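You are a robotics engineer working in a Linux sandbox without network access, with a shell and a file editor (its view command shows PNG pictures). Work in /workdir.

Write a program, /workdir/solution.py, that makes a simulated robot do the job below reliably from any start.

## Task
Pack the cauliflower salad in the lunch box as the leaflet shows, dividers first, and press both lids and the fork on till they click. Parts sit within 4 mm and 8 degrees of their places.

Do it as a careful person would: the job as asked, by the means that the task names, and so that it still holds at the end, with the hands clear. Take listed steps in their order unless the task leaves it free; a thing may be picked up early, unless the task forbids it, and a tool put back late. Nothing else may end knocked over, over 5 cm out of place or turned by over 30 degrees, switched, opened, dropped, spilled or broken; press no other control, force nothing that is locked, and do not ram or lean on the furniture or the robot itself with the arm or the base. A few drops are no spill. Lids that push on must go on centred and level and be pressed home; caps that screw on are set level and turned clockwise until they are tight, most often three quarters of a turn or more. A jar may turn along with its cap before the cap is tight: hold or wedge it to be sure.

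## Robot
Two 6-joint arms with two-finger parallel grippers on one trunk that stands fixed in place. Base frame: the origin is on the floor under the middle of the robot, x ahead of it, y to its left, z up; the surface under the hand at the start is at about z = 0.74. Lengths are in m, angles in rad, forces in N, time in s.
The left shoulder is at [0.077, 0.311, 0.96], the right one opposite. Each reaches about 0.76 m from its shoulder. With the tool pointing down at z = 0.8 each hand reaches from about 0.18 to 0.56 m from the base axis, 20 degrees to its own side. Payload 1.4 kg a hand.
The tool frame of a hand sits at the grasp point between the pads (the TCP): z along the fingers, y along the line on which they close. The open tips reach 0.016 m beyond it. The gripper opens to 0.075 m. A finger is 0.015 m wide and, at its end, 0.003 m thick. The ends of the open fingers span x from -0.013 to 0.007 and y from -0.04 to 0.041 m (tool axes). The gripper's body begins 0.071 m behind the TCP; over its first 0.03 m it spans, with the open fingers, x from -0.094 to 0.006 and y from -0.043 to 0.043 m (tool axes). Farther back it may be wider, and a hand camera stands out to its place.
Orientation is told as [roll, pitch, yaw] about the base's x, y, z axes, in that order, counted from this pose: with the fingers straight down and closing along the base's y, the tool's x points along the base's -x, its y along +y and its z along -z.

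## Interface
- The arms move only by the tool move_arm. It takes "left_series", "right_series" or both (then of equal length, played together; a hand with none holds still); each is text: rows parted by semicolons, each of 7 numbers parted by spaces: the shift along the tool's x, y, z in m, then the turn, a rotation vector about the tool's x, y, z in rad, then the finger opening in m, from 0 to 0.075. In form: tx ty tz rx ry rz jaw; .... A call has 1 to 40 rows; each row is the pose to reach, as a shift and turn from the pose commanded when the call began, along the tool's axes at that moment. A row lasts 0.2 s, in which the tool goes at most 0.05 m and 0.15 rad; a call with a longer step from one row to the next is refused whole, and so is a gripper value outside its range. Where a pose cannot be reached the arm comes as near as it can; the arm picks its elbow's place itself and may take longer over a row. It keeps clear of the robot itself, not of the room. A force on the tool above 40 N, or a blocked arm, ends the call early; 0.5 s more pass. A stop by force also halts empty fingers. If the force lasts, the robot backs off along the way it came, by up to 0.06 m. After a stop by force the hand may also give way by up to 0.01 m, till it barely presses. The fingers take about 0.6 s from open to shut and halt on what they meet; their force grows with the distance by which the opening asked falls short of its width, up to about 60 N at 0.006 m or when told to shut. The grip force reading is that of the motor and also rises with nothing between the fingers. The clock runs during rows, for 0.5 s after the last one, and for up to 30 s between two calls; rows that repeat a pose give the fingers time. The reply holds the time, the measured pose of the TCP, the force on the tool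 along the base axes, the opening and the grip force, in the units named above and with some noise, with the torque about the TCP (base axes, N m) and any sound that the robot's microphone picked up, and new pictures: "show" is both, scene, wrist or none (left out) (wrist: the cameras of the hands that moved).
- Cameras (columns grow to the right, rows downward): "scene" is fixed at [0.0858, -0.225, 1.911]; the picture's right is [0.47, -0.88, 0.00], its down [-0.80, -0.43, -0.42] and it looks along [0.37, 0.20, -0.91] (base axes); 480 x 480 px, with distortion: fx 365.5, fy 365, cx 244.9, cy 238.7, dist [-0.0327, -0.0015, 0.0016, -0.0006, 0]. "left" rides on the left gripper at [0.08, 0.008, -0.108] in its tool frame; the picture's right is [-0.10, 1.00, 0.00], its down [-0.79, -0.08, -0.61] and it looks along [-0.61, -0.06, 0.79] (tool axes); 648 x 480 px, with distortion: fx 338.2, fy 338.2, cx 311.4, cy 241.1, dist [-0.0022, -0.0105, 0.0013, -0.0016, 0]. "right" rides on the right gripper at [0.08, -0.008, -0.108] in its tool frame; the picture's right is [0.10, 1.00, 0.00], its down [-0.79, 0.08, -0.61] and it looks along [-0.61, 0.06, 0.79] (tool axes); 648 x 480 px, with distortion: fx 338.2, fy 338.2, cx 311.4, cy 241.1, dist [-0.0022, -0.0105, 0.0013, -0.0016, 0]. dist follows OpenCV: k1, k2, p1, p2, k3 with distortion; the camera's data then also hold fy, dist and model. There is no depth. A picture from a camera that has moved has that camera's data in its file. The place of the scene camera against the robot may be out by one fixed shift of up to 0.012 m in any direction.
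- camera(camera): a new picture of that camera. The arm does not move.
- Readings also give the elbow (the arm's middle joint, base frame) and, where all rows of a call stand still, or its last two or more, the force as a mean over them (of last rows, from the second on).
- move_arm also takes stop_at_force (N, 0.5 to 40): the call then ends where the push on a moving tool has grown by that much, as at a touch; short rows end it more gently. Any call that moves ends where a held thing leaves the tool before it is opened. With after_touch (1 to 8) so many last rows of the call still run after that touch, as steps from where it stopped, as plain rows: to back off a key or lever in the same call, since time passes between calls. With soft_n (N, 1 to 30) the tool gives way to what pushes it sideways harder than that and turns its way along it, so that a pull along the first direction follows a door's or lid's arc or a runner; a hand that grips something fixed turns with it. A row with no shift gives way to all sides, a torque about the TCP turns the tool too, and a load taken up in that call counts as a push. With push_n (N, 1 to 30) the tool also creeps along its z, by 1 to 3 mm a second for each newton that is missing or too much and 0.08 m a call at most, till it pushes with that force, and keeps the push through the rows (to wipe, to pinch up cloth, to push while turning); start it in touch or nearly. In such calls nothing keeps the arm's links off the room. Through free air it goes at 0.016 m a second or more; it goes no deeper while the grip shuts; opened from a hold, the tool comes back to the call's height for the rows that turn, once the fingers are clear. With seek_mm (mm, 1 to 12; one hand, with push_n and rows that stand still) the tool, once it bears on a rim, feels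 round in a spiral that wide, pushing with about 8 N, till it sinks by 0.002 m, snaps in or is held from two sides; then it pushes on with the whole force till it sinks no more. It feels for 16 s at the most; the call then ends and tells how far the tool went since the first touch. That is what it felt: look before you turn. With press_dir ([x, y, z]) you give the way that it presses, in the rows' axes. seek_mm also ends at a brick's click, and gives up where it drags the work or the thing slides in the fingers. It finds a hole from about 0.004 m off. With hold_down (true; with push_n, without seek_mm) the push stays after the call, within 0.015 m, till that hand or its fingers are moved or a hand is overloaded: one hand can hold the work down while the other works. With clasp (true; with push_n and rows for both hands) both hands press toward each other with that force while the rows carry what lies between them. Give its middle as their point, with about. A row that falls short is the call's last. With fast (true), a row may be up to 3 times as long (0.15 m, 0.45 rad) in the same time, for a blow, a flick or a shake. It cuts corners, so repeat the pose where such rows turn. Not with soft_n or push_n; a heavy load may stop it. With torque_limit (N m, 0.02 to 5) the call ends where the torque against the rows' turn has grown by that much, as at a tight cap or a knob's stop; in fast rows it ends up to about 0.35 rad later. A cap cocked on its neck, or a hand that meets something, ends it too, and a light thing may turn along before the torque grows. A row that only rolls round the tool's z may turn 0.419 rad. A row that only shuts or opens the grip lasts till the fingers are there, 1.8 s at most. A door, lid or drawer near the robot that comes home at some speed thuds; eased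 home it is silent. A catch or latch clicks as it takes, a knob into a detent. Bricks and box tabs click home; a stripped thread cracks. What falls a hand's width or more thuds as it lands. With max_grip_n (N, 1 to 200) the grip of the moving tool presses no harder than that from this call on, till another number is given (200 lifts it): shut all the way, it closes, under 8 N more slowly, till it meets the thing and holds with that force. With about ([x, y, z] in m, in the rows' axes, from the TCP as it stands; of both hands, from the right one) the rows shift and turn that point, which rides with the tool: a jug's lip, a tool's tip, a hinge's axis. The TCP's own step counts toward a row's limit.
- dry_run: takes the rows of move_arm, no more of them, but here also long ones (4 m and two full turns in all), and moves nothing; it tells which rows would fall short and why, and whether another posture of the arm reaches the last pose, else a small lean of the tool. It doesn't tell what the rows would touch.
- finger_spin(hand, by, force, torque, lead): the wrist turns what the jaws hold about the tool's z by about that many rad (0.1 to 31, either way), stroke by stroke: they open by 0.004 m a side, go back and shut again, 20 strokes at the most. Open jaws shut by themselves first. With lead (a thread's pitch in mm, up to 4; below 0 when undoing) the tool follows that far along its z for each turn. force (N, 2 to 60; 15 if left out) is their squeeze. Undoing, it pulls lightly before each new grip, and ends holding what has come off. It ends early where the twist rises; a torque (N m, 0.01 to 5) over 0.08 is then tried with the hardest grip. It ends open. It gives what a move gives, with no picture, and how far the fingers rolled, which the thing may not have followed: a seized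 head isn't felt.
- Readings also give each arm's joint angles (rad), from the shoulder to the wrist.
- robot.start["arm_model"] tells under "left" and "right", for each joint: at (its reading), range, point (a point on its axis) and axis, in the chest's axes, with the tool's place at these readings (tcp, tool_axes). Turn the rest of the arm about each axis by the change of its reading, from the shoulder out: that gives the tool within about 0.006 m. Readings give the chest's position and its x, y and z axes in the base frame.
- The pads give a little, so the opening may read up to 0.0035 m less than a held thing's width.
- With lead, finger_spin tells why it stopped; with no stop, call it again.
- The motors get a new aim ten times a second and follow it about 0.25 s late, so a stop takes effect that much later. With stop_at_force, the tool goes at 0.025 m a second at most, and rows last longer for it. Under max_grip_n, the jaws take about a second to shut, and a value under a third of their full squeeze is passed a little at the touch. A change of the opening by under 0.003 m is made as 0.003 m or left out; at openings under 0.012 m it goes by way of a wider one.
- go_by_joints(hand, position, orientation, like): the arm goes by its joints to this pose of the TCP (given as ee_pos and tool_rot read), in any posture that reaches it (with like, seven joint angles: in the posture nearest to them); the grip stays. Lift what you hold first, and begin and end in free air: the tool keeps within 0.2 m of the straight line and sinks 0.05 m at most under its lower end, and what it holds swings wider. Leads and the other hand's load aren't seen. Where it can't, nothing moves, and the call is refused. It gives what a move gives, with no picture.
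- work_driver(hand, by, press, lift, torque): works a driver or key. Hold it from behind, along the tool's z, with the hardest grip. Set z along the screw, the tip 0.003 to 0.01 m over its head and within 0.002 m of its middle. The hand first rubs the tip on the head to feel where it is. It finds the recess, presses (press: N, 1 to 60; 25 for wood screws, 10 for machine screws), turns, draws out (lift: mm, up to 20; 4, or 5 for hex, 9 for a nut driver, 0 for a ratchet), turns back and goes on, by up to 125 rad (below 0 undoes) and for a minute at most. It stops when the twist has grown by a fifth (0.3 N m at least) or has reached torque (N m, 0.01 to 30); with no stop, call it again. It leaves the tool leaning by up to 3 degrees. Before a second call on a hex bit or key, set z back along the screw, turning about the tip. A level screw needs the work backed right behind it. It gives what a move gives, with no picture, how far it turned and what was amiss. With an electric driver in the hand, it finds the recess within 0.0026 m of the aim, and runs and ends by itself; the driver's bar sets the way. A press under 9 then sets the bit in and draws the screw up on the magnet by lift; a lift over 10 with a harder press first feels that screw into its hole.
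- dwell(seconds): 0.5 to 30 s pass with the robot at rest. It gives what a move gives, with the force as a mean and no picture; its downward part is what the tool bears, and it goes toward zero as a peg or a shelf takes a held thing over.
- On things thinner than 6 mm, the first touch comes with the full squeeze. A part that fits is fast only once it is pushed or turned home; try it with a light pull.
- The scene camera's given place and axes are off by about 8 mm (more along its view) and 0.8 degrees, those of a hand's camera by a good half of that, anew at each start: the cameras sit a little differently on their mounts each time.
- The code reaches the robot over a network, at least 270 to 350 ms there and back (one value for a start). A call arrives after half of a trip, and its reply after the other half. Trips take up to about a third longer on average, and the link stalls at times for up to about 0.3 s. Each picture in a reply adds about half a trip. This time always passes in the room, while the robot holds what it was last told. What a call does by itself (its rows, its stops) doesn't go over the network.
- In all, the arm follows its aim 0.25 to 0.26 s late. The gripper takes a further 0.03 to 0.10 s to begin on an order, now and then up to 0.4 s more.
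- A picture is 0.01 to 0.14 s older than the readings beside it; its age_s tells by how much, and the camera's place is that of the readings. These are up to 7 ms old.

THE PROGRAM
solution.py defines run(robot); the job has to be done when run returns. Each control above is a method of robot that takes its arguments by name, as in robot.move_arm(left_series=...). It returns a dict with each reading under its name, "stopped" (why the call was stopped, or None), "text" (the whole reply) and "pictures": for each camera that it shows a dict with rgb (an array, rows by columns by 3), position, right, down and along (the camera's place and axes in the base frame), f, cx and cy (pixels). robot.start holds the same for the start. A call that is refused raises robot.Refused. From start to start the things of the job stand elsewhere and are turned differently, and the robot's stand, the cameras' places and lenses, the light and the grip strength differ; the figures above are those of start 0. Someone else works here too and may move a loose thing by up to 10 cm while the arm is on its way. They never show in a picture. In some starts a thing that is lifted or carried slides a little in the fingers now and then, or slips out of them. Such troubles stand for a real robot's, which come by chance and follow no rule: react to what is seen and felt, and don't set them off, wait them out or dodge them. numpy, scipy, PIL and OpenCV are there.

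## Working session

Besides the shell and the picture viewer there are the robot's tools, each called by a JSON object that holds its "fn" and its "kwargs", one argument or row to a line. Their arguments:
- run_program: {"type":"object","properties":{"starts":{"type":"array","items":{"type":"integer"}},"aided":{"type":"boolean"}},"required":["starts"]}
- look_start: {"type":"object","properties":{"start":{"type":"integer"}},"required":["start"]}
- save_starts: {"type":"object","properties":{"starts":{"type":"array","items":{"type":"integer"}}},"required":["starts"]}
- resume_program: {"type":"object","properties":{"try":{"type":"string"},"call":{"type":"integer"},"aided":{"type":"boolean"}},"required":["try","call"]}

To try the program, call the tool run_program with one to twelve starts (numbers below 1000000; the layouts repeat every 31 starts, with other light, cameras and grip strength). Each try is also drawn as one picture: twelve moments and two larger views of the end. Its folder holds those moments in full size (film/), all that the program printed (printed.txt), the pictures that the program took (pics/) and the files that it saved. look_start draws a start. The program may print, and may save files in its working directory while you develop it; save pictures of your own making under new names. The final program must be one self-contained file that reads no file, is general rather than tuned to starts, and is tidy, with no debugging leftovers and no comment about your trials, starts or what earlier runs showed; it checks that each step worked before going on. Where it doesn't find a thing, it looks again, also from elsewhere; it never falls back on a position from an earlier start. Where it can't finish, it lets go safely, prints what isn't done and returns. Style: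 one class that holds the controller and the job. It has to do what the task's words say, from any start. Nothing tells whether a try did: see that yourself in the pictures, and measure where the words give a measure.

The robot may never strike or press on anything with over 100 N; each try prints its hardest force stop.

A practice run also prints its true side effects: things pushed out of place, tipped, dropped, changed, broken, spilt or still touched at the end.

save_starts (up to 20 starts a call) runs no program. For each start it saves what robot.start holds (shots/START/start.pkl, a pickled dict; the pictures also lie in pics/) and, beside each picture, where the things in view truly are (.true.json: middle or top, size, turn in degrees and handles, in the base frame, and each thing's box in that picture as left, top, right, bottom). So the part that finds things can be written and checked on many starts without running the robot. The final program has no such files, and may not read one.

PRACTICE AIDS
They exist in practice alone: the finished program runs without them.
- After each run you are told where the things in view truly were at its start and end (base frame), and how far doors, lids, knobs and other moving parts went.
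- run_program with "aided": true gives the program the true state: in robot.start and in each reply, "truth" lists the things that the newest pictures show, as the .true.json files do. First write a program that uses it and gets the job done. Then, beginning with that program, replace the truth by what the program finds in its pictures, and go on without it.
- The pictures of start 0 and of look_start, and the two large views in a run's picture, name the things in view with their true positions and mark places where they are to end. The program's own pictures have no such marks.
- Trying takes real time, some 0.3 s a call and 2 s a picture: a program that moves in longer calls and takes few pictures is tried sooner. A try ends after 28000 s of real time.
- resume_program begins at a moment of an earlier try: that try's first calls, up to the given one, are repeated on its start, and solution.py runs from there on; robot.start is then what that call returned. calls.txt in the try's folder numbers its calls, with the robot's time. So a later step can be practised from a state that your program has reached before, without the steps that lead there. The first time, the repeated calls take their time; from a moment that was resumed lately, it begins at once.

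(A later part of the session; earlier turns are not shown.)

```bash
cd /workdir/dev && cat src/f_plan.py
```

```text
    # ------------------------------------------------------------------------------ planning

    def seat(self, kind, index):
        """The pose that a thing is to have in the end. The pot's lid goes where the pot stands."""
        pose = self.box @ kind.places[index]
        if kind is POT_LID:
            pose[:2, 3] = apply(self.of_kind(POT)[0].pose, POT.height * UP[None])[0, :2]
        return pose

    def appraise(self, arm, tools, jaw, blocks):
        """What it costs to work at each tool pose with this opening; infinite where it cannot be done."""
        room = np.minimum(self.reach(arm, tools), self.reach(arm, raised(tools, HOVER)))
        cost, ok = np.full(room.shape, np.inf), room > 0
        free = np.concatenate([self.clearance(arm, batch, hand_points(jaw), blocks, 0.007)
                               for batch in np.array_split(tools[ok], 1 + ok.sum() // 1000)])
        slant = np.arccos(np.clip(-tools[ok][:, 2, 2], -1, 1))
        cost[ok] = (np.where(free > -0.001, ((0.007 - free) / 0.004) ** 2, np.inf) + ramp(room[ok], 0.2, 0)
                    + 1.5 * np.maximum(slant - 0.35, 0) + 4 * ramp(slant, 0.55, 0.95) * self.in_box(tools[ok][:, :3, 3]))
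        return cost

    def cheapest(self, arm, thing, pose, grips, give=NO_SLACK, shove=NO_SLACK):
        """For each grip the least cost of having a thing at a pose, and the shove, turn and slack that give it."""
        turns = frame(about(2, np.array(thing.kind.turns)))
        variants = (shove.poses[:, None, None] @ turns[:, None] @ give.poses).reshape(-1, 4, 4)
        extra = (shove.cost[:, None] + np.tile(give.cost, len(turns))).reshape(-1, 1)
        blocks = thickened(self.obstacles(thing), apply(pose, UP[None] * thing.kind.height / 2)[0])
        cost = self.appraise(arm, (pose @ variants)[:, None] @ grips, thing.kind.width + 0.004, blocks) + extra
        return cost.min(0), variants[cost.argmin(0)]

    def leeway(self, thing, index):
        """How the fingers may shove a thing that is hemmed in by the box toward its place."""
        way = unit((self.seat(thing.kind, index)[:3, 3] - middle_of(thing)) * (1, 1, 0)) @ thing.pose[:3, :3]
        shoves = np.array(thing.kind.shoves if self.in_box(middle_of(thing)) else [0.0])
        return Record(poses=frame(pos=np.outer(shoves, way)), cost=500 * shoves)

    def spots(self, thing, count=8):
        """Free and level places on the table for a thing, first those that both arms reach best."""
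        low, high = self.board[:2, 3] + TABLE_LOW + 0.015, self.board[:2, 3] + TABLE_HIGH - 0.015
        yaws = np.arange(4) * np.pi / 2 if len(thing.kind.turns) <= 2 else [0]
        x, y, yaw = grid(np.arange(low[0], high[0], 0.02), np.arange(-0.4, 0.4, 0.02), yaws).T
        poses = frame(about(2, yaw), np.c_[x, y, 0 * x + TABLE + 0.01])
        points = apply(poses, thing.kind.edges * (1, 1, 0))
        height, step = self.ground(points)
        blocks = [block for block in self.obstacles(thing) if block.half[2] > BOARD.half[2] or block.half[0] < 0.1]
        room = nearest(points, blocks + [solid(self.box, BOX_SIZE)], 0.05).min(1)
        usable = ((points[..., :2] > low) & (points[..., :2] < high)).all((1, 2)) & (room > 0.012)
        usable &= (np.ptp(height, axis=1) == 0) & (step.min(1) > 0.006)
        poses[:, 2, 3] = height[:, 0]
        rank = np.max([length(poses[:, :3, 3] - shoulder) for shoulder in SHOULDER.values()], 0) - 2 * room
        chosen = []
        for i in np.nonzero(usable)[0][np.argsort(rank[usable])]:
            if len(chosen) < count * len(yaws) and all(np.hypot(x[i] - x[j], y[i] - y[j]) > 0.05 or yaw[i] != yaw[j] for j in chosen):
                chosen.append(i)
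        return poses[chosen]

    def plan(self, thing, index):
        """The cheapest first leg toward a place in the box: straight there, or to a spot on the table
        from which either hand takes the thing anew. With no place given, a leg to such a spot.
        None if there is no way."""
        kind = thing.kind
        grips, own = kind.holds.poses, kind.holds.cost
        shove = NO_SLACK if index is None else self.leeway(thing, index)
        takes = [self.cheapest(arm, thing, thing.pose, grips, shove=shove) for arm in self.arms]
        leaves = [0 * own if index is None else self.cheapest(arm, thing, self.seat(kind, index), grips, kind.slacks[index])[0]
                  for arm in self.arms]

        def legs(spot, ends, rest):
            for arm, (take, turns), end in zip(self.arms, takes, ends):
                i = np.argmin(own + take + end)
                yield Record(arm=arm, hold=grips[i], turn=turns[i], spot=spot, cost=own[i] + take[i] + end[i] + rest)

        best = min(legs(None, leaves, np.inf if index is None else 0), key=lambda leg: leg.cost)
        least = RELAY + min((own + take).min() for take, _ in takes) + min((own + leave).min() for leave in leaves)
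        for spot in self.spots(thing) if kind is not DIVIDER else ():
            if best.cost > least + 0.1:
                there = [self.cheapest(arm, thing, spot, grips, kind.table_slack)[0] for arm in self.arms]
                rest = RELAY + min((own + self.cheapest(arm, thing, spot, grips)[0] + leave).min()
                                   for arm, leave in zip(self.arms, leaves))
                best = min(best, *legs(spot, there, rest), key=lambda leg: leg.cost)
        return best if np.isfinite(best.cost) else None

    def opening(self, arm, thing, tool, width):
        """The opening that leaves the fingers as clear of the thing as of all else."""
        jaws, blocks = np.minimum(width + np.arange(0.004, 0.025, 0.001), OPEN), thickened(self.obstacles(thing), tool[:3, 3])
        room = [min((jaw - width) / 2, self.clearance(arm, tool[None], hand_points(jaw), blocks)[0]) for jaw in jaws]
        return jaws[np.argmax(room)]

    # ------------------------------------------------------------------------------ taking and leaving

    def line_up(self, arm, goal, entry, lever):
        """Sinks to the entry height over a pose of the tool."""
        for height in (0.058, 0.035):
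            if height > entry + 0.005:
                self.creep(arm, self.above(arm, goal, height), lever)
        self.settle(arm, self.above(arm, goal, entry), lever)

    def lower(self, arm, goal, heights, lever):
        """Sinks through these heights over a pose unless it is held up. Tells how far above the pose the tool ends."""
        for stage in self.above(arm, goal, heights):
            self.creep(arm, stage, lever, free=False)
            if length(offset(self.tool(arm), stage)[:3]) > 0.0025:
                self.creep(arm, stage, lever, free=False)
            if self.tool(arm)[2, 3] > stage[2, 3] + 0.006:
                break
        return self.tool(arm)[2, 3] - goal[2, 3]

    def pick(self, thing, leg):
        """Takes a thing up as planned. Tells whether it is in the hand."""
        arm, kind = leg.arm, thing.kind
        planned = thing.pose @ leg.turn @ leg.hold
        if not self.travel(arm, self.above(arm, planned, HOVER)):
            return False
        view = self.look(arm)
        if self.in_box(middle_of(thing)):
            self.follow_box(view)
        thing.sure = self.confirm(thing, [view])
        goal = thing.pose @ leg.turn @ leg.hold
        if not thing.sure or length(offset(goal, planned)[:3]) > 0.012 or self.reach(arm, goal) < -0.015:
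            return False
        jaw = self.opening(arm, thing, goal, kind.width)
        self.set_jaw(arm, jaw)
        self.line_up(arm, goal, 0.02, 0.04)
        down = self.lower(arm, goal, (0.01, 0), 0.04) < 0.005
        if down:
            self.set_jaw(arm, 0, max_grip_n=kind.squeeze)
        if not down or abs(arm.width - kind.width) > 0.006:
            self.set_jaw(arm, jaw)
            self.rise(arm)
            thing.sure = False
            return False
        # The fingers centre the thing between them and turn it square to them.
        meant, thing.pose = inverse(leg.hold), thing.pose @ leg.turn
        arm.held, arm.grip = thing, inverse(moved(meant, offset(inverse(self.tool(arm)) @ thing.pose, meant) * (1, 0, 1, 0, 1, 0)))
        if kind is DIVIDER and not self.in_box(middle_of(thing)):
            self.room = self.room + carried(thing.pose, [RACK])
        self.rise(arm)
        return arm.held is not None

    def check_grip(self, arm, view):
        """Corrects where the held thing sits in the fingers."""
        thing, tool = arm.held, self.tool(arm)
        found = self.match(thing.kind, tool @ inverse(arm.grip), [view], [0.003, 0.0007, 0.003, 0.005, 0.03, 0.005],
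                           (20, 12, 6, 4), (), hand=tool)
        self.last_grip = found
        if found.score > 0.25:
            arm.grip = inverse(found.pose) @ tool
        thing.pose = tool @ inverse(arm.grip)

    def sight_seat(self, arm, view):
        """Corrects where the held thing has to go by this view. Tells whether the view shows it."""
        shown = self.follow_box(view)
        if shown and arm.held.kind is POT_LID:
            self.confirm(self.of_kind(POT)[0], [view], 0.02)
        return shown

    def put(self, arm, spot, index):
        """Sets the held thing down on a spot, or else at its place. Tells whether it did."""
        thing, kind, doubt = arm.held, arm.held.kind, True
        for _ in range(4):
            target, give = (self.seat(kind, index), kind.slacks[index]) if spot is None else (spot, kind.table_slack)
            cost, (variant,) = self.cheapest(arm, thing, target, arm.grip[None], give)
            planned = target @ variant @ arm.grip
            if not np.isfinite(cost[0]) or not self.travel(arm, raised(planned, HOVER)) or not arm.held:
                return False
            view = self.look(arm)
            self.check_grip(arm, view)
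            if spot is None:
                if not self.sight_seat(arm, view) and doubt:
                    doubt = False
                    self.recover_box(self.other(arm))
                    if not arm.held:
                        return False
                    continue
                target = self.seat(kind, index)
            if length(offset(target @ variant @ arm.grip, planned) * (1, 1, 1, 0.1, 0.1, 0.1)) < 0.012:
                return self.set_down(arm, target, variant, index if spot is None else None)
        return False

    def aim_over(self, arm, index, variant, lever, recheck):
        """Lines the held thing up over its place by sight."""
        thing, kind = arm.held, arm.held.kind
        for _ in range(3):
            view = self.look(arm)
            if recheck:
                self.check_grip(arm, view)
            seen, wanted = self.sight_seat(arm, view), raised(self.seat(kind, index) @ variant, kind.descent[0])
            miss = length((apply(thing.pose, kind.edges) - apply(wanted, kind.edges))[:, :2]).mean()
            if miss < 0.001 or not self.settle(arm, wanted @ arm.grip, lever) or not seen or not arm.held:
                break

    def set_down(self, arm, target, variant, index):
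        """Lowers the held thing and lets it go. If it is held up over its place, it is lifted and offered anew."""
        thing, kind = arm.held, arm.held.kind
        lever = length(apply(inverse(arm.grip), kind.edges)).max()
        for tries, nudge in enumerate(kind.nudges if index is not None else [(0, 0)]):
            pose = shift(*nudge, 0 if index is None else kind.rest) @ variant
            if tries:
                self.creep(arm, raised(self.tool(arm), kind.descent[0] + 0.003 - short), lever, free=False)
            else:
                self.line_up(arm, target @ pose @ arm.grip, kind.descent[0], lever)
            if arm.held and index is not None:
                self.aim_over(arm, index, pose, lever, tries > 0 or kind is DIVIDER)
                target = self.seat(kind, index)
            goal = target @ pose @ arm.grip
            short = self.lower(arm, goal, kind.descent[1:], lever) if arm.held else 1
            if index is not None and not self.clicked and short < 0.011 and (short > 0.003 or kind.free):
                self.settle(arm, goal, lever, free=False)
                short = self.tool(arm)[2, 3] - goal[2, 3]
            if not arm.held:
                break
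            if short < 0.005 or self.clicked:
                self.release(arm)
                thing.pose = target @ level(0, 0, 0, yaw_of(variant))
                return True
        self.rise(arm, goal[2, 3] + HOVER - self.tool(arm)[2, 3])
        return False

    def release(self, arm):
        """Opens the fingers, wider if the thing is tilted and needs room to right itself, and lifts them."""
        thing, tool, arm.held = arm.held, self.tool(arm), None
        swing = 1.5 * thing.kind.height * abs(thing.pose[:2, 2] @ tool[:2, 1])
        self.set_jaw(arm, self.opening(arm, thing, tool, max(arm.width + 0.001, thing.kind.width - 0.001) + swing))
        self.rise(arm)

    def set_aside(self, arm):
        """Leaves the held thing on a free spot of the table."""
        thing = arm.held
        for spot in self.spots(thing, 20):
            if not arm.held or self.put(arm, spot, None):
                break
        thing.sure = False

    def let_go(self, arm):
        """Frees the hand: on a free spot if there is one, else on whatever is below it."""
        self.set_aside(arm)
        if arm.held:
            start = self.tool(arm)
            path = line(start, raised(start, TABLE - arm.held.pose[2, 3]), step=0.005)
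            self.drive(arm, path[np.logical_and.accumulate(self.reach(arm, path) > -0.02)], stop_at_force=12)
        if arm.held:
            self.release(arm)

    def side_strokes(self, thing, index):
        """Paths on which the backs of the shut fingers push a thing toward its place, and their cost."""
        way, gap = thing.kind.pushes[:, :3, 1], (self.seat(thing.kind, index) - thing.pose)[:3, 3] * (1, 1, 0)
        along = way @ gap
        side, miss = np.sign(along), length(gap - along[:, None] * way)
        stops = np.array([-0.004 * side, 0.4 * along, along, -0.001 * side]) - side * (thing.kind.width / 2 + 0.005)
        return (frame(pos=thing.pose[:3, 3] + stops[..., None] * way) @ thing.kind.pushes,
                np.where(miss < 0.0025, 1000 * miss, np.inf))

    def top_strokes(self, thing, _):
        """Paths on which a fingertip on top of a thing draws it away from the wall, and their cost."""
        way = 0.028 * self.box[:3, 0] * np.sign((self.box - thing.pose)[:3, 3] @ self.box[:3, 0])
        free = nearest((middle_of(thing) + way)[None], self.obstacles(thing), 0.02)[0] > 0.015
        return frame(pos=thing.pose[:3, 3] + np.array([[0 * way], [way]])) @ thing.kind.pushes, 0 if free else np.inf

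    def slide(self, thing, index, strokes):
        """Slides a thing over the box's floor on the best of these strokes. Tells whether there was one."""
        paths, extra = strokes(thing, index)
        blocks = thickened(self.obstacles(thing), middle_of(thing))
        costs = [2 * self.appraise(arm, paths, 0, blocks).max(0) + extra for arm in self.arms]
        side, best = np.unravel_index(np.argmin(costs), np.shape(costs))
        arm = self.arms[side]
        if not np.isfinite(costs[side][best]) or not self.travel(arm, raised(paths[0, best], HOVER)):
            return False
        self.set_jaw(arm, 0)
        view = self.look(arm)
        if self.follow_box(view) and self.confirm(thing, [view]):
            start, *stops = strokes(thing, index)[0][:, best]
            self.line_up(arm, start, 0.02, 0.04)
            if self.lower(arm, start, (0.01, 0), 0.04) < 0.018:
                for stop in stops:
                    self.creep(arm, stop, 0.04, free=False)
                thing.pose = frame(pos=(self.tool(arm) - start)[:3, 3] * (1, 1, 0)) @ thing.pose
            self.rise(arm)
        thing.sure, thing.tries = False, thing.tries + 1
        return True

    def press(self, thing):
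        """Presses on a thing with the fingertips, harder and harder, till it clicks."""
        jaw, point = thing.kind.press
        heading, lean = grid(ROUND if len(thing.kind.turns) > 2 else (0, np.pi), np.arange(-0.2, 0.7, 0.05)).T
        tips = np.c_[np.where(lean > 0, 0.007, -0.005), 0 * lean, 0.016 + 0 * lean]
        holds = frame(attitude(heading, lean), point) @ frame(pos=-tips)
        costs = []
        for arm in self.arms:
            tools = thing.pose @ holds
            room = np.minimum(self.reach(arm, tools), self.reach(arm, raised(tools, HOVER)))
            free = self.clearance(arm, tools, hand_points(jaw), self.obstacles(thing), 0.01)
            costs.append(np.where((room > 0.05) & (free > 0), ramp(room, 0.4, 0) + np.abs(lean - 0.1) - 50 * free, np.inf))
        side, best = np.unravel_index(np.argmin(costs), np.shape(costs))
        arm = self.arms[side]
        if not np.isfinite(costs[side][best]) or not self.travel(arm, raised(thing.pose @ holds[best], HOVER)):
            return
        self.set_jaw(arm, jaw)
        view = self.look(arm)
        self.follow_box(view)
        if not self.confirm(thing, [view], 0.03):
            return
        goal = raised(level(*thing.pose[:3, 3], yaw_of(thing.pose)) @ holds[best], -0.002)
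        self.line_up(arm, goal, 0.012, 0.03)
        self.lower(arm, goal, (0,), 0.03)
        tip = apply(forward(arm.side, arm.q), tips[best][None])[0]
        rest, per_newton = arm.aim, -jacobian(arm.side, arm.q, tip)[2] / JOINT_STIFFNESS
        for force in range(4, 40, 3):
            stopped = self.play(arm, [rest + force * per_newton] * 3, jaw)
            self.last_force = force
            if stopped or self.clicked or arm.force[2] > 33:
                break
        if not stopped:
            self.play(arm, [rest + force * per_newton / 2, rest, rest], jaw)
        self.rise(arm)
```

```bash
cd /workdir/dev && cat src/g_job.py; cat src/b_pics.py
```

```text
    # ------------------------------------------------------------------------------ the job

    def misplacement(self, thing, index):
        """How far a thing is from a place, as a share of the 4 mm and 8 degrees that are allowed.
        A divider is judged by its ends, which have to be between the ribs."""
        kind = thing.kind
        gap = inverse(self.seat(kind, index)) @ thing.pose
        turn = 0 if len(kind.turns) > 2 else np.abs((yaw_of(gap) - np.array(kind.turns) + np.pi) % (2 * np.pi) - np.pi).min()
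        x, y, z = apply(gap, UP[None] * kind.height / 2)[0]
        away = abs(y) + turn * PLATE_BODY.half[0] if kind is DIVIDER else np.hypot(x, y)
        return max(away / 0.004, (z - kind.height / 2) / 0.005, np.hypot(tilt_of(gap), turn) / np.radians(8))

    def next_move(self, kind):
        """The thing to be packed next and the number of its place. What lies amiss in the box comes
        first, and places at the walls come before those in the middle."""
        own = self.of_kind(kind)
        free = [i for i in range(len(kind.places)) if i not in [thing.place for thing in own]]
        loose = [thing for thing in own if thing.place is None]
        moves = [(thing, i) for thing in loose if self.in_box(middle_of(thing)) for i in free]
        if moves:
            return min(moves, key=lambda move: (kind.places[move[1]][0, 3] == 0,
                                                length(self.seat(kind, move[1])[:3, 3] - middle_of(move[0]))))
        return min(loose, key=lambda thing: thing.tries + length(middle_of(thing) - self.box[:3, 3])), free[0]

    def advance(self, thing, index):
        """Brings a thing one step nearer to its place: by a push if that is enough, else in the fingers."""
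        kind, boxed = thing.kind, self.in_box(middle_of(thing))
        amiss = self.misplacement(thing, index)
        if not kind.press and amiss < self.allowance(thing):
            thing.place, thing.fast = index, kind is DIVIDER
            return
        slides = kind.pushes is not None and boxed and tilt_of(thing.pose) < 0.06 and thing.tries < 8
        if slides and amiss < 4 and self.slide(thing, index, self.side_strokes):
            return
        leg = self.plan(thing, index)
        if leg:
            self.carry(thing, index, leg)
        elif not (slides and self.slide(thing, index, self.top_strokes)):
            thing.tries += 1
            if boxed:
                self.make_room(thing)

    def make_room(self, thing):
        """Takes a neighbour of a thing that the fingers cannot get at out of the box again."""
        others = [other for other in self.of_kind(thing.kind) if other is not thing and not other.fast and self.in_box(middle_of(other))]
        for other in sorted(others, key=lambda other: length(middle_of(other) - middle_of(thing))):
            leg = length(middle_of(other) - middle_of(thing)) < 0.08 and self.plan(other, None)
            if leg:
                other.place = None
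                self.carry(other, None, leg)
                return

    def carry(self, thing, index, leg):
        """Carries a thing along one leg, and checks how it has come to rest."""
        kind, boxed, self.clicked = thing.kind, self.in_box(middle_of(thing)), False
        picked = self.pick(thing, leg)
        thing.tries += bool(boxed or not picked)
        if not picked:
            return
        arm = leg.arm
        if not (self.put(arm, leg.spot, index) or arm.held and self.put(arm, leg.spot, index)):
            thing.tries += 1
            if arm.held:
                self.let_go(arm)
        elif leg.spot is not None:
            thing.sure = self.confirm(thing, [self.look(arm)])
        elif kind.press:
            thing.place = index
            if not self.clicked and (kind is not FORK or self.inspect([thing])):
                self.press(thing)
            thing.fast = self.clicked
            if not thing.fast:
                thing.place, thing.sure = None, False
        else:
            view, thing.place = self.look(arm), index
            if not (self.follow_box(view) and self.confirm(thing, [view]) and self.misplacement(thing, index) < 0.6):
                self.inspect([thing])
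            thing.fast = kind is DIVIDER and thing.place is not None
        if thing.fast:
            thing.pose = self.seat(kind, index)

    @staticmethod
    def allowance(thing):
        """The misplacement that passes. It leaves room for errors of measurement, less after each try."""
        return min(0.72 + 0.08 * thing.tries, 1.05)

    def inspect(self, things):
        """Measures packed things from three sides; those that are amiss count as loose again."""
        views = self.look_around(np.mean([middle_of(thing) for thing in things], 0))
        for thing in things:
            thing.sure = self.confirm(thing, views, 0.03)
            if not thing.sure or self.misplacement(thing, thing.place) > self.allowance(thing):
                thing.place = None
        return all(thing.place is not None for thing in things)

    def pack(self, kind):
        for _ in range(6 * len(kind.places) + 8):
            own = self.of_kind(kind)
            doubtful = [thing for thing in self.things if not thing.sure and (thing.kind is kind or self.in_box(middle_of(thing)))]
            if self.missing(kind):
                self.survey()
                if self.missing(kind):
                    raise RuntimeError(f"a {kind.name} was not found")
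            elif doubtful:
                self.study(doubtful[0])
            elif any(thing.place is None for thing in own):
                self.advance(*self.next_move(kind))
            elif not kind.free or self.inspect(own):
                return
        raise RuntimeError(f"a {kind.name} is not in its place")

    def prepare(self):
        self.locate_box()
        for arm in (self.right, self.left):
            self.calibrate(arm)
        self.sightings = []
        self.survey()

    def review(self):
        """Measures the loose food once more before the lid shuts it in, and repacks what has shifted."""
        for kind in (FLORET, CUCUMBER):
            for thing in self.of_kind(kind):
                thing.tries = max(thing.tries, 3)
            self.pack(kind)

    def work(self):
        try:
            self.prepare()
            for kind in STEPS:
                if kind is BOX_LID:
                    self.review()
                self.pack(kind)
        except (RuntimeError, ValueError, self.robot.Refused) as trouble:
            print("Stopped:", trouble)
        for arm in self.arms:
            if arm.held:
                self.let_go(arm)
            self.park(arm)
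        undone = [kind.name for kind in STEPS if sum(thing.place is not None for thing in self.of_kind(kind)) < len(kind.places)]
        print("Not done: " + ", ".join(undone) if undone else "The lunch box is packed and shut, with the fork on it.")

# ---------------------------------------------------------------------------------- pictures

def lens(view, points):
    """Pixels of points that are given in the camera's own frame."""
    x, y = np.moveaxis(points[..., :2] / np.maximum(points[..., 2:], 1e-3), -1, 0)
    k1, k2, p1, p2, k3 = view.dist
    r = np.minimum(x * x + y * y, 2.5)
    gain = 1 + r * (k1 + r * (k2 + r * k3))
    bent = np.stack([x * gain + 2 * p1 * x * y + p2 * (r + 2 * x * x),
                     y * gain + 2 * p2 * x * y + p1 * (r + 2 * y * y)], -1)
    return bent * view.focal + view.centre


def project(view, points):
    return lens(view, (points - view.pose[:3, 3]) @ view.pose[:3, :3])


def rays(view, pixels):
    matrix = np.array([[view.focal[0], 0, view.centre[0]], [0, view.focal[1], view.centre[1]], [0, 0, 1]])
    flat = cv2.undistortPoints(np.array(pixels, float).reshape(-1, 1, 2), matrix, view.dist).reshape(-1, 2)
    return np.c_[flat, np.ones(len(flat))] @ view.pose[:3, :3].T


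def on_height(view, pixels, z):
    """Where the pixels' lines of sight meet a level plane."""
    way = rays(view, pixels)
    return view.pose[:3, 3] + way * ((z - view.pose[2, 3]) / np.minimum(way[:, 2], -0.05))[:, None]


def in_view(view, point):
    """Whether the point is in the picture and not behind the gripper."""
    ahead = unit(point - view.pose[:3, 3]) @ view.pose[:3, 2] > 0.5
    return ahead and sample(view.gripper, project(view, point[None]), outside=1.0).item() < 0.5


def sample(image, pixels, outside=None):
    pixels = np.clip(pixels, -1e4, 1e4).astype(np.float32).reshape((len(pixels), -1, 2))
    border = dict(borderMode=cv2.BORDER_REPLICATE) if outside is None else dict(borderValue=outside)
    return cv2.remap(image, pixels[..., 0], pixels[..., 1], cv2.INTER_LINEAR, **border)


def ramp(values, low, high):
    return np.clip((values - low) / (high - low), 0, 1).astype(np.float32)


def disc(radius):
    return cv2.getStructuringElement(cv2.MORPH_ELLIPSE, (2 * radius + 1, 2 * radius + 1))


def blobs(mask, least):
    """The pixels (column, row) of each connected patch of at least that area, the largest first."""
    count, labels, stats, _ = cv2.connectedComponentsWithStats(mask.astype(np.uint8))
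    order = sorted(range(1, count), key=lambda i: -stats[i, cv2.CC_STAT_AREA])
    return [np.argwhere(labels == i)[:, ::-1] for i in order if stats[i, cv2.CC_STAT_AREA] >= least]


def band(values, a, b, c, d):
    return ramp(values, a, b) * ramp(values, d, c)


def colour(view, name):
    """How well each pixel matches a named colour, from 0 to 1."""
    if name not in view.colours:
        r, g, b = np.moveaxis(cv2.GaussianBlur(view.image, (0, 0), 0.7) + 6, -1, 0)
        view.colours[name] = COLOURS[name](np.log(r / g), np.log(b / g), g).astype(np.float16)
    return view.colours[name].astype(np.float32)


# By the logarithms of red and of blue over green, and by brightness, in pictures that give the gripper this grey.
GRIPPER_GREY = 42.5
COLOURS = {
    "teal": lambda r, b, g: ramp(r - np.minimum(b + 0.1, 0), -0.13, -0.32),
    "not teal": lambda r, b, g: 1 - COLOURS["teal"](r, b, g),
    "white": lambda r, b, g: band(r, -0.45, -0.25, 0.08, 0.16) * ramp(b, -0.24, -0.14) * ramp(g, 55, 80),
    "cream": lambda r, b, g: band(r + 0.7 * b, -0.4, -0.22, -0.01, 0.03) * band(b, -0.26, -0.19, -0.05, -0.015)
                             * ramp(g, 50, 75),
    "pale green": lambda r, b, g: band(r, -0.33, -0.24, -0.03, 0.03) * band(b, -0.62, -0.52, -0.17, -0.09)
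                                  * ramp(g, 65, 95),
    "stalk": lambda r, b, g: ramp(r + b, -0.11, -0.16) * band(b, -0.5, -0.4, -0.15, -0.11) * band(r, -0.3, -0.2, 0.12, 0.17),
    "dark green": lambda r, b, g: band(r - 0.3 * b, -0.42, -0.3, 0.3, 0.4) * ramp(r + b, -0.1, -0.22) * ramp(g, 85, 60),
    "cucumber": lambda r, b, g: np.maximum(COLOURS["pale green"](r, b, g), COLOURS["dark green"](r, b, g)),
    "pot": lambda r, b, g: np.maximum(COLOURS["pale green"](r, b, g), COLOURS["white"](r, b, g)),
    "green": lambda r, b, g: ramp(r, 0.0, -0.2) * ramp(b, -0.45, -0.62) * ramp(g, 25, 40),
    "yellow": lambda r, b, g: band(r, -0.2, -0.05, 0.4, 0.48) * ramp(b, -0.45, -0.7),
    "orange": lambda r, b, g: ramp(r, 0.27, 0.4) * ramp(b + 3 * r, -0.1, 0.2),
}


def cleared(view):
    """The view with the contrast restored that the box's hazy lid takes away."""
    return Record(**{**vars(view), "image": np.clip(125 + 1.7 * (view.image - 125), 0, 255), "colours": {}, "ceiling": 255})


def gripper_mask(view, mount, jaw):
    """Where the fingers and the gripper's body cover the picture."""
    cuts = finger(jaw, np.array([16.0, 3, -10, -19, -31, -50, -70]))
    pieces = [np.vstack(pair) * (1, side, 1) for pair in zip(cuts, cuts[1:]) for side in (1, -1)]
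    pieces.append(np.vstack([grid([-94, 6], [-20, 20], [-62]), grid([-94, 6], [-42, 42], [-70, -86])]))
    mask = np.zeros(view.image.shape[:2], np.uint8)
    for corners in pieces:
        pixels = lens(view, apply(inverse(mount), corners / 1000))
        cv2.fillConvexPoly(mask, cv2.convexHull(np.int32(np.rint(pixels))), 1)
    return mask


def grey_of(pixels):
    """The mean colour of the gripper's pixels, without glints and stray background."""
    light = pixels.sum(1)
    return pixels[light < 1.5 * np.median(light)].mean(0)


def fingertip_pixels(views):
    """The two fingertips: what stays dark while the background changes from picture to picture."""
    light = np.max([view.image.max(2) for view in views], 0).astype(np.float32)
    soft = cv2.GaussianBlur(light, (0, 0), 1)
    dark = soft < np.median(soft[440:, 250:400]) + 45
    pixels = blobs(cv2.morphologyEx(dark.astype(np.uint8), cv2.MORPH_OPEN, disc(2)), 1)[0]
    tips = []
    for half in (pixels[pixels[:, 0] < 310], pixels[pixels[:, 0] >= 310]):
        u, v = np.rint(half[half[:, 1] <= half[:, 1].min() + 1].mean(0)).astype(int)
        patch = cv2.resize(light[v - 9:v + 12, u - 12:u + 13], None, fx=8, fy=8, interpolation=cv2.INTER_CUBIC)
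        rows, columns = np.nonzero(patch < (np.median(patch[:32]) + patch[120:].min()) / 2)
        top = np.sort(rows)[20]
        tips.append((np.array([columns[rows < top + 16].mean(), top]) + 0.5) / 8 - 0.5 + (u - 12, v - 9))
    return np.array(tips)


def find_edges(view, name, pixels, normals, width):
    """The best edge along each outward normal: how far off it is, its merit, and whether the place
    is in view and not lost in glare. An edge counts most where the named colour ends at it."""
    steps = np.arange(-width - 4, width + 4.01, 0.5)
    strip = pixels[:, None] + steps[:, None] * normals[:, None]
    hidden = cv2.dilate(sample(view.gripper, strip, outside=1.0), np.ones((1, 11), np.uint8)) > 0
    kernel = np.float32([[1, 1, 1, 1, 1, 0, -1, -1, -1, -1, -1]]) / 5
    across = sample(view.image, strip)
    middle = len(steps) // 2
    shown = ~hidden[:, middle] & (across[:, middle - 4:middle + 5].min((1, 2)) < 0.96 * view.ceiling)
    change = cv2.filter2D(np.log(across + 25), -1, kernel)
    contrast = np.hypot(change.mean(2), 2.5 * np.ptp(change, axis=2))
    fall = cv2.filter2D(sample(colour(view, name), strip), -1, kernel)
    merit = ramp(contrast, 0.05, 0.2) * (0.4 + 0.6 * np.minimum(1.25 * fall, 1))
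    merit[hidden] = merit[:, :8] = merit[:, -8:] = 0
    rank = merit * (1 - 0.3 * np.abs(steps) / steps[-1]) * (1 + 0.3 * np.sqrt(contrast))
    best, each = np.clip(rank.argmax(1), 8, len(steps) - 9), np.arange(len(pixels))
    across = across[each[:, None], best[:, None] + np.arange(-5, 6)]
    outer = across[:, -2:].mean(1, keepdims=True)
    jump = across[:, :2].mean(1, keepdims=True) - outer
    cover = np.clip(((across - outer) * jump).sum(-1) / ((jump ** 2).sum(-1) + 1e-6), 0, 1)
    return steps[best] + (cover.sum(1) - 5.5) / 2, merit[each, best], shown


def outline(view, corners, spacing):
    """Evenly spaced points on the outline of a convex body, with the outward normals in the picture."""
    eye = view.pose[:3, 3]
    shadow = (corners[:, :2] - eye[:2]) / np.maximum(eye[2] - corners[:, 2:], 0.005)
    hull = corners[cv2.convexHull(np.float32(shadow), returnPoints=False).ravel()]
    sides = np.roll(hull, -1, 0) - hull
    run = np.r_[0, np.cumsum(length(sides))]
    along = np.arange(spacing / 2, run[-1], spacing)
    index = np.searchsorted(run, along) - 1
    points = hull[index] + unit(sides[index]) * (along - run[index])[:, None]
    tangent = unit(project(view, points + 1e-4 * unit(sides[index])) - project(view, points))
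    return points, np.c_[-tangent[:, 1], tangent[:, 0]]


def part(corners, name, spacing=0.002, above=-1.0, weight=1.0, behind=(), rough=0.0):
    """A convex piece of a thing, its colour and how rough its outline is. That counts from a height
    on, and where it is not behind the solids that stand for other pieces."""
    return Record(corners=corners, colour=name, spacing=spacing, above=above, weight=weight, behind=behind, rough=rough)


def edge_marks(view, pose, piece, width, screens):
    """Points of a part's outline with the edges that the picture shows near them."""
    points, normals = outline(view, apply(pose, piece.corners), piece.spacing)
    own, pixels, eye = apply(inverse(pose), points), project(view, points), view.pose[:3, 3]
    scale = max(width / 6, 0.5, piece.rough * view.focal[0] / length(pose[:3, 3] - eye))
    gaps, merit, shown = find_edges(view, piece.colour, pixels, normals, max(width, int(3 * scale)))
    wanted = own[:, 2] > piece.above
    free = wanted & ((points - eye) @ view.pose[:3, 2] > 0.03)
    for block in list(screens) + carried(pose, piece.behind):
        free &= ~blocked(eye, points, block)
    good = free & (merit > 0.25)
    return Record(view=view, own=own[good], normals=normals[good], edges=(pixels + gaps[:, None] * normals)[good],
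                  merit=merit[good], weight=piece.weight, scale=np.full(good.sum(), scale),
                  wanted=wanted.sum(), visible=(free & (shown | good)).sum())


def fit(views, guess, parts, spread, widths, screens=(), axes=np.eye(3)):
    """Moves a pose till the outlines of its parts lie on the edges in the pictures.

    spread is the uncertainty of the guess along and about the axes, widths are the search widths in
    pixels, and screens are solids that may hide the thing. Also tells how much of the outline was
    in view, as a part (seen) and in points (visible), and the share of that which was matched.
    """
    root = np.kron(np.eye(2), axes) / spread
    pose, prior = guess, root @ root.T
    for width in widths:
        marks = [edge_marks(view, pose, piece, width, screens) for view in views for piece in parts]
        visible = sum(mark.visible for mark in marks)
        seen = visible / max(sum(mark.wanted for mark in marks), 1)
        if sum(len(mark.own) for mark in marks) < 6:
            return Record(pose=guess, information=prior, share=0.0, seen=seen, visible=visible)
        merit = np.concatenate([mark.merit for mark in marks])
        trust = np.concatenate([mark.merit * mark.weight for mark in marks]) ** 2
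        scale, firm = np.concatenate([mark.scale for mark in marks]), prior * (10 if width > 10 else 1)
        for _ in range(4):
            misses, rows = [], []
            for mark in marks:
                points = apply(pose, mark.own)
                along = (project(mark.view, points + np.eye(4, 3)[:, None] * 1e-5) - mark.edges) * mark.normals
                slope = (along[:3] - along[3]).sum(-1).T / 1e-5
                misses.append(along[3].sum(-1))
                rows.append(np.c_[slope, np.cross(points - pose[:3, 3], slope)])
            misses, rows = np.concatenate(misses), np.vstack(rows)
            weights = trust / (scale ** 2 + misses ** 2)
            information = rows.T @ (rows * weights[:, None]) + firm
            pose = moved(pose, -np.linalg.solve(information, rows.T @ (weights * misses) + firm @ offset(pose, guess)))
    share = merit[np.abs(misses) < 2.5 * scale].sum() / visible
    return Record(pose=pose, information=information, share=share, seen=seen, visible=visible)


def spot(points, name, poor=0.1, good=0.5, behind=()):
    """Points within a thing, the colour that they show, and what share of it is poor or good."""
    return Record(points=points, colour=name, poor=poor, good=good, behind=behind)


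def filling(views, pose, area, screens):
    """How well the pictures show the colour of a spot, from 0 to 1."""
    points = apply(pose, area.points)
    count = len(points) / 8
    total = count * (0.25 * area.poor + 0.75 * area.good)
    for view in views:
        pixels = project(view, points)
        free = sample(view.gripper, pixels, outside=1.0).ravel() < 0.5
        for block in list(screens) + carried(pose, area.behind):
            free &= ~blocked(view.pose[:3, 3], points, block)
        total, count = total + sample(colour(view, area.colour), pixels).ravel()[free].sum(), count + free.sum()
    return float(ramp(total / count, area.poor, area.good))


def box_guesses(view):
    """Rough poses of the box from the largest filled patches of its colour. Such a patch may be cut
    off at any side, and the camera's pitch may be well off."""
    filled = cv2.morphologyEx((colour(view, "teal") > 0.5).astype(np.uint8), cv2.MORPH_CLOSE, disc(3))
    for pixels in blobs(cv2.morphologyEx(filled, cv2.MORPH_OPEN, disc(4)), 3000)[:2]:
        for share in ((0.5, 0.5), (0, 0), (0, 1), (1, 0), (1, 1)):
            for pitch in (0, -0.06, 0.06, -0.12, 0.12):
                pitched = Record(**{**vars(view), "pose": view.pose @ frame(about(0, pitch))})
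                points = on_height(pitched, pixels[::7], TABLE + 0.03)
                yaw = (np.radians(cv2.minAreaRect(np.float32(points[:, :2]))[2]) + np.pi / 4) % (np.pi / 2) - np.pi / 4
                own = (points @ about(2, yaw))[:, :2]
                spare = np.minimum(np.ptp(own, axis=0) - BOX_SIZE[:2] - 0.02, 0)
                middle = (own.min(0) + own.max(0)) / 2 + spare * (np.array(share) - 0.5)
                yield view.pose @ inverse(pitched.pose) @ level(0, 0, TABLE, yaw) @ shift(*middle)


def evidence(views, name, xs, ys, height):
    """A map of a level plane: how well the views agree that each cell has this colour."""
    cells, total, weights = grid(xs, ys, [TABLE + height]), 0, 0
    for view in views:
        way = cells - view.pose[:3, 3]
        pixels = project(view, cells).reshape(len(xs), len(ys), 2)
        weight = ((unit(way) @ view.pose[:3, 2] > 0.5) / np.maximum(length(way), 0.25) ** 3).reshape(pixels.shape[:2])
        weight *= 1 - sample(view.gripper, pixels, outside=1.0)
        total, weights = total + weight * sample(colour(view, name), pixels), weights + weight
    return np.float32(total / (weights + 2))


def patches(views, face, low, high, count, lift=0.0):
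    """The poses, within these bounds and so far above the table, at which a coloured face stands
    out most from its surround."""
    cell = 0.002
    rim = int(max(face.size) / 2 / cell) + 12
    steps = np.arange(-rim, rim + 1) * cell
    xs, ys = (np.arange(a + steps[0], b + steps[-1], cell) for a, b in zip(low, high))
    seen = evidence(views, face.colour, xs, ys, face.height + lift)
    xs, ys, scores = xs[rim:-rim], ys[rim:-rim], []
    yaws = np.arange(0, np.pi, 0.05) if face.size[0] != face.size[1] else [0.0]
    for yaw in yaws:
        shape = solid(level(0, 0, -0.5, yaw), (*face.size, 1), face.corner)
        gap = distance(grid(steps, steps, [0]), shape).reshape(len(steps), -1)
        inside, around = gap < 0, (gap > 0.012) & (gap < 0.022)
        kernel = np.float32(inside / inside.sum() - 0.8 * around / around.sum())
        scores.append(cv2.filter2D(seen, -1, kernel)[rim:-rim, rim:-rim])
    score, turn, poses = np.max(scores, 0), np.argmax(scores, 0), []
    while len(poses) < count and score.max() > 0.2:
        i, j = np.unravel_index(score.argmax(), score.shape)
        poses.append(level(xs[i], ys[j], TABLE + lift, yaws[turn[i, j]]))
        shape = solid(raised(poses[-1], -0.5), (*face.size, 1), face.corner)
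        score[distance(grid(xs, ys, [TABLE]), shape).reshape(score.shape) < 0.016] = 0
    return poses
```

```bash
cd /workdir/dev && cat vw.py devrun.py s88.py s87.py; ls ../runs | tail -12; cat ../solution.py
```

```text
"""Views of a dev run, rebuilt from its log."""
from devrun import *
def views_of(run):
    L=load('/workdir/runs/'+run);out=[];f=open('/workdir/runs/%s/views.pkl'%run,'rb')
    recs=[]
    while True:
        try: recs.append(pickle.load(f))
        except EOFError: break
    cams=[i for i,(a,b,r) in enumerate(L) if a=='camera' and b['camera']!='scene']
    base=recs[0][0]-cams[0]
    for n,side,pose,tool,box,things,grip,greys,width in recs:
        out.append(Record(run=run,n=n,side=side,pose=pose,tool=tool,box=box,things=things,grip=grip,greys=greys,width=width,reply=L[n-base][2]))
    return out
_ARMS={}
def arms_of(run):
    if run not in _ARMS: _ARMS[run]={a.side:a for a in pickle.load(open(sorted(glob.glob('/workdir/runs/%s/ck*.pkl'%run))[0],'rb'))['arms']}
    return _ARMS[run]
def build(v):
    pic=decode(v.reply)['pictures'][v.side];image=pic['rgb'].astype(np.float32);gain=(45 if v.run<'025' else GRIPPER_GREY)/np.mean(v.greys,0);arm=arms_of(v.run)[v.side]
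    view=Record(arm=Record(held=None,side=v.side),pose=v.pose,image=np.float32(np.minimum(image*gain,255*gain.min())),colours={},ceiling=255*gain.min(),focal=np.array([pic['f'],pic.get('fy',pic['f'])]),centre=np.array([pic['cx'],pic['cy']]),dist=np.array(pic['dist']))
    view.gripper=np.float32(cv2.dilate(gripper_mask(view,true_mount(arm.mount,arm.errors),v.width),disc(2)));return view
KIND={k.name:k for k in STEPS}
def dots(im,view,pts,col,s=1):
    for u in project(view,pts)*s+(s-1)/2: cv2.circle(im,tuple(np.rint(u*16).astype(int)),12,col,-1,cv2.LINE_AA,4)
"""Development runner: logs against the truth and keeps checkpoints."""
from job import *
from harness import *
import glob
NAMES={'floret':'raw floret','corn cup':'sweet corn cup','fork':'picnic fork'}
def mm(x): return np.round(np.asarray(x,float)*1e3,1).tolist()
def dg(x): return np.round(np.degrees(x),1).tolist()
class Dev(Packer):
    quiet=True
    def say(s,*a): print(s.robot.n,*a,flush=True)
    def look(s,arm):
        v=super().look(arm);v.n=s.robot.n
        for t in s.robot.truth or []:
            if t['name']=='lunch box': s.tbox=t
        pickle.dump((s.robot.n,arm.side,v.pose,s.tool(arm),s.box,[(t.kind.name,t.pose,t.place,t is arm.held) for t in s.things],arm.grip if arm.held else None,arm.greys[:20],arm.width),open('views.pkl','ab'))
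        return v
    def true(s,thing):
        T=[t for t in s.robot.truth or [] if t['name']==NAMES.get(thing.kind.name,thing.kind.name)]
        return min(T,key=lambda t:length(t['centre']-middle_of(thing))) if T else None
    def err(s,thing):
        t=s.true(thing)
        return 'e%s t%d/%d'%(mm(middle_of(thing)-t['centre']),np.degrees(tilt_of(thing.pose)),t['tilt']) if t else ''
    def rel(s,thing):
        """estimated and true offset from the nearest place, in the box frame"""
        t=s.true(thing);P=min(thing.kind.places,key=lambda P:length((s.box@P)[:3,3]-thing.pose[:3,3]));m=P[:3,3]+UP*thing.kind.height/2
        e=apply(inverse(s.box),middle_of(thing)[None])[0]-m;o='est%s t%d'%(mm(e),np.degrees(tilt_of(thing.pose)))
        if t and hasattr(s,'tbox'): o+=' TRUE%s t%d'%(mm(about(2,-yaw_of(s.box))@(np.array(t['centre'])-s.tbox['centre']+(0,0,.025))-m),t['tilt'])
        return o
    def confirm(s,thing,views,*a):
        before=thing.pose;r=super().confirm(thing,views,*a);f=s.last_confirm
        s.say('  confirm',thing.kind.name[:8],len(views),'sc%.2f seen%.2f'%(f.score,f.seen),'d',mm(f.pose[:3,3]-before[:3,3]),s.rel(thing) if s.in_box(middle_of(thing)) else s.err(thing));return r
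    def follow_box(s,view):
        if s.covered(): s.say('  covered');return False
        b=s.box;r=super().follow_box(view);f=s.last_box
        if not s.quiet or not r: s.say('  box sh%.2f seen%.2f'%(f.share,f.seen),'d',mm(f.pose[:3,3]-b[:3,3]),dg(yaw_of(f.pose)-yaw_of(b)),'z',mm(f.pose[2,3]-TABLE),'e',mm(f.pose[:2,3]-s.tbox['centre'][:2]) if hasattr(s,'tbox') else '')
        return r
    def check_grip(s,arm,view):
        g=inverse(arm.grip);r=super().check_grip(arm,view);f=s.last_grip;d=offset(inverse(s.tool(arm))@f.pose,g)
        s.say('  grip sc%.2f seen%.2f'%(f.score,f.seen),'w',mm(arm.width),'d',mm(d[:3]),dg(d[3:]),s.err(arm.held));return r
    def lower(s,arm,goal,heights,lever):
        r=super().lower(arm,goal,heights,lever);d=offset(s.tool(arm),goal)
        s.say('  down',mm(d[:3]),dg(d[3:]),'att',np.round(np.degrees(angles_of(goal))).tolist(),'F',arm.force.round(0).tolist());return r
    def release(s,arm):
        t=arm.held
        if s.in_box(middle_of(t)): s.say('  let go',s.rel(t).split(' TRUE')[0],'F',arm.force.round(0).tolist())
        super().release(arm)
    def pick(s,thing,leg):
        s.say('PICK',thing.kind.name,thing.pose[:2,3].round(3),leg.arm.side,'cost%.1f'%leg.cost,'direct' if leg.spot is None else leg.spot[:2,3].round(2))
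        r=super().pick(thing,leg)
        if not r: s.say('  PICK FAILED w',mm(leg.arm.width))
        return r
    def put(s,*a):
        r=super().put(*a)
        if not r: s.say('  PUT FAILED')
        return r
    def press(s,thing):
        s.say('PRESS',thing.kind.name);s.last_force=None;super().press(thing);s.say('  pressed',s.last_force,s.clicked)
    def slide(s,thing,index,strokes):
        s.say('SLIDE',strokes.__name__,s.rel(thing));r=super().slide(thing,index,strokes)
        s.say('  slid to',s.rel(thing).split(' TRUE')[0]) if r else s.say('  NO SLIDE')
        return r
    def study(s,thing):
        s.say('STUDY',thing.kind.name,thing.pose[:2,3].round(3));super().study(thing);s.say('  studied',[round(float(f.score),2) for f in s.last_finds],s.rel(thing) if s.in_box(middle_of(thing)) else s.err(thing))
    def inspect(s,things):
        s.say('INSPECT',len(things));return super().inspect(things)
    def survey(s):
        s.say('SURVEY');super().survey();s.say('  missing',[(k.name,s.missing(k)) for k in STEPS if s.missing(k)],'unsure',[t.kind.name for t in s.things if not t.sure])
    def admit(s,finds,least):
        n=len(s.things);super().admit(finds,least)
        if n>3 and finds: s.say('  admit',[(f.kind.name[:6],round(float(f.score),2)) for f in finds if f.score>.15],[(t.kind.name,s.err(t)) for t in s.things[n:]])
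    def plan(s,thing,place):
        r=super().plan(thing,place)
        if r is None: s.say('NO PLAN',thing.kind.name,thing.pose[:3,3].round(3),dg(tilt_of(thing.pose)))
        return r
    def prepare(s):
        if s.box is None: super().prepare()
    def next_move(s,kind):
        s.save();return super().next_move(kind)
    def pack(s,kind):
        s.save();super().pack(kind);s.say('DONE',kind.name)
    def save(s):
        pickle.dump({k:v for k,v in s.__dict__.items() if k not in('robot','drops','stage') and not k.startswith(('last_','all_'))},open('ck%d.pkl'%s.robot.n,'wb'))
    @classmethod
    def resume(cls,robot,run,n):
        s=cls.__new__(cls);s.__dict__.update(pickle.load(open('/workdir/runs/%s/ck%d.pkl'%(run,n),'rb')));s.robot=Rec(robot);s.robot.n=n
        for t in s.things: t.kind=[k for k in STEPS if k.name==t.kind.name][0]
        s.clicked=False;s.refuted=[([k for k in STEPS if k.name==a.name][0],b) for a,b in getattr(s,'refuted',[])]
        for a in s.arms: a.slipped=False
        for t in s.things: t.doubted=getattr(t,'doubted',False)
        if run.startswith('013'):
            s.room=ROBOT_BODY+carried(s.board,[BOARD,LEAFLET,WALL])+s.room[5:]
            for t in s.of_kind(DIVIDER): t.pose,t.fast=s.seat(DIVIDER,t.place),True
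        return s
class Drop(Dev):
    """Practice only: opens the fingers at chosen moments. drops: {kind name: [stage or None for each carry]}"""
    drops={};stage=None
    def fumble(s,arm):
        s.say('*** DROP',arm.held.kind.name,s.stage,arm.held.pose[:3,3].round(3));s.stage=None
        Packer.play(s,arm,[arm.aim]*3,min(OPEN,arm.width+.012));Packer.play(s,arm,[arm.aim]*6,0.0)
    def pick(s,thing,leg):
        r=super().pick(thing,leg);todo=s.drops.get(thing.kind.name)
        s.stage=todo.pop(0) if r and todo else None
        if s.stage=='rise': s.fumble(leg.arm);return False
        return r
    def drive(s,arm,path,**o):
        if arm.held and isinstance(s.stage,float):
            super().drive(arm,path[:int(len(path)*s.stage)+1]);s.fumble(arm);return 'lost'
        return super().drive(arm,path,**o)
    def line_up(s,arm,goal,entry,lever):
        if arm.held and s.stage=='hover': s.fumble(arm)
        if arm.held and s.stage=='half': s.creep(arm,raised(goal,.035),lever);s.fumble(arm)
        super().line_up(arm,goal,entry,lever)
def whole(robot,p=None):
    p=p or Dev(Rec(robot));t=time.time();c=time.process_time()
    p.work();p.say('END',int(time.time()-t),int(time.process_time()-c))
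"""crops around a kind of thing: RUN kind x y n1 n2 ..."""
from vw import *
run,k=sys.argv[1],KIND[sys.argv[2]];p=np.array([float(sys.argv[3]),float(sys.argv[4]),.76]);ns=[int(a) for a in sys.argv[5:]];ims=[]
for v in views_of(run):
    if v.n not in ns: continue
    view=build(v);S=3;im=cv2.resize(np.clip(view.image,0,255).astype(np.uint8),None,fx=S,fy=S,interpolation=cv2.INTER_CUBIC)
    own=[P for n,P,pl,h in v.things if n==k.name and length(P[:2,3]-p[:2])<.03]
    for P in own:
        for piece in k.parts: dots(im,view,outline(view,apply(P,piece.corners),.006)[0],(255,0,0),S)
    u=np.clip(project(view,p[None])[0],(75,75),(648-75,480-75))*S;u=u.astype(int)
    im=im[u[1]-225:u[1]+225,u[0]-225:u[0]+225].copy();cv2.putText(im,str(v.n),(5,20),0,.7,(255,255,0),2);ims.append(im)
sheet(ims,3)
from devrun import *
import job
class R: 
    n=0;truth=None
def load(run,n):
    s=Dev.__new__(Dev);s.__dict__.update(pickle.load(open('/workdir/runs/%s/ck%d.pkl'%(run,n),'rb')));s.robot=R()
    for t in s.things: t.kind=[k for k in STEPS if k.name==t.kind.name][0]
    return s
for run in ['024_start32','025_start33','025_start34','025_start35','025_start36','031_start38','028_start37']:
    ns=sorted(int(f.split('ck')[-1][:-4]) for f in glob.glob('/workdir/runs/%s/ck*.pkl'%run))
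    for n in ns:
        s=load(run,n)
        C=s.of_kind(CUCUMBER)
        if sum(t.place is not None for t in C)==2:
            t=[t for t in C if t.place is None][0]
            print(run,n,s.box[:2,3].round(3))
            for rolls in ((0,-.1,.1,-.19,.19),(0,-.19,.19),(0,)):
              for arm in s.arms:
                sl=slack(0.02,rolls=rolls,drops=(0,.006,.012,.018));H=CUCUMBER.holds
                c,v=s.cheapest(arm,t,s.seat(CUCUMBER,2),H.poses,sl)
                i=np.argmin(c);tool=s.seat(CUCUMBER,2)@v[i]@H.poses[i]
                print('   ',len(rolls),arm.side,'%.2f'%c[i],dg(angles_of(tool)),mm(v[i][2,3]),dg(tilt_of(v[i])))
            break
025_start36
026_start34
027_start37
028_start37
029_start37
030_start38
031_start38
032_start38
033_start39
033_start40
033_start41
033_start42
import sys; sys.path.insert(0,'/workdir/dev')
from devrun import *
def run(robot): whole(robot)
```

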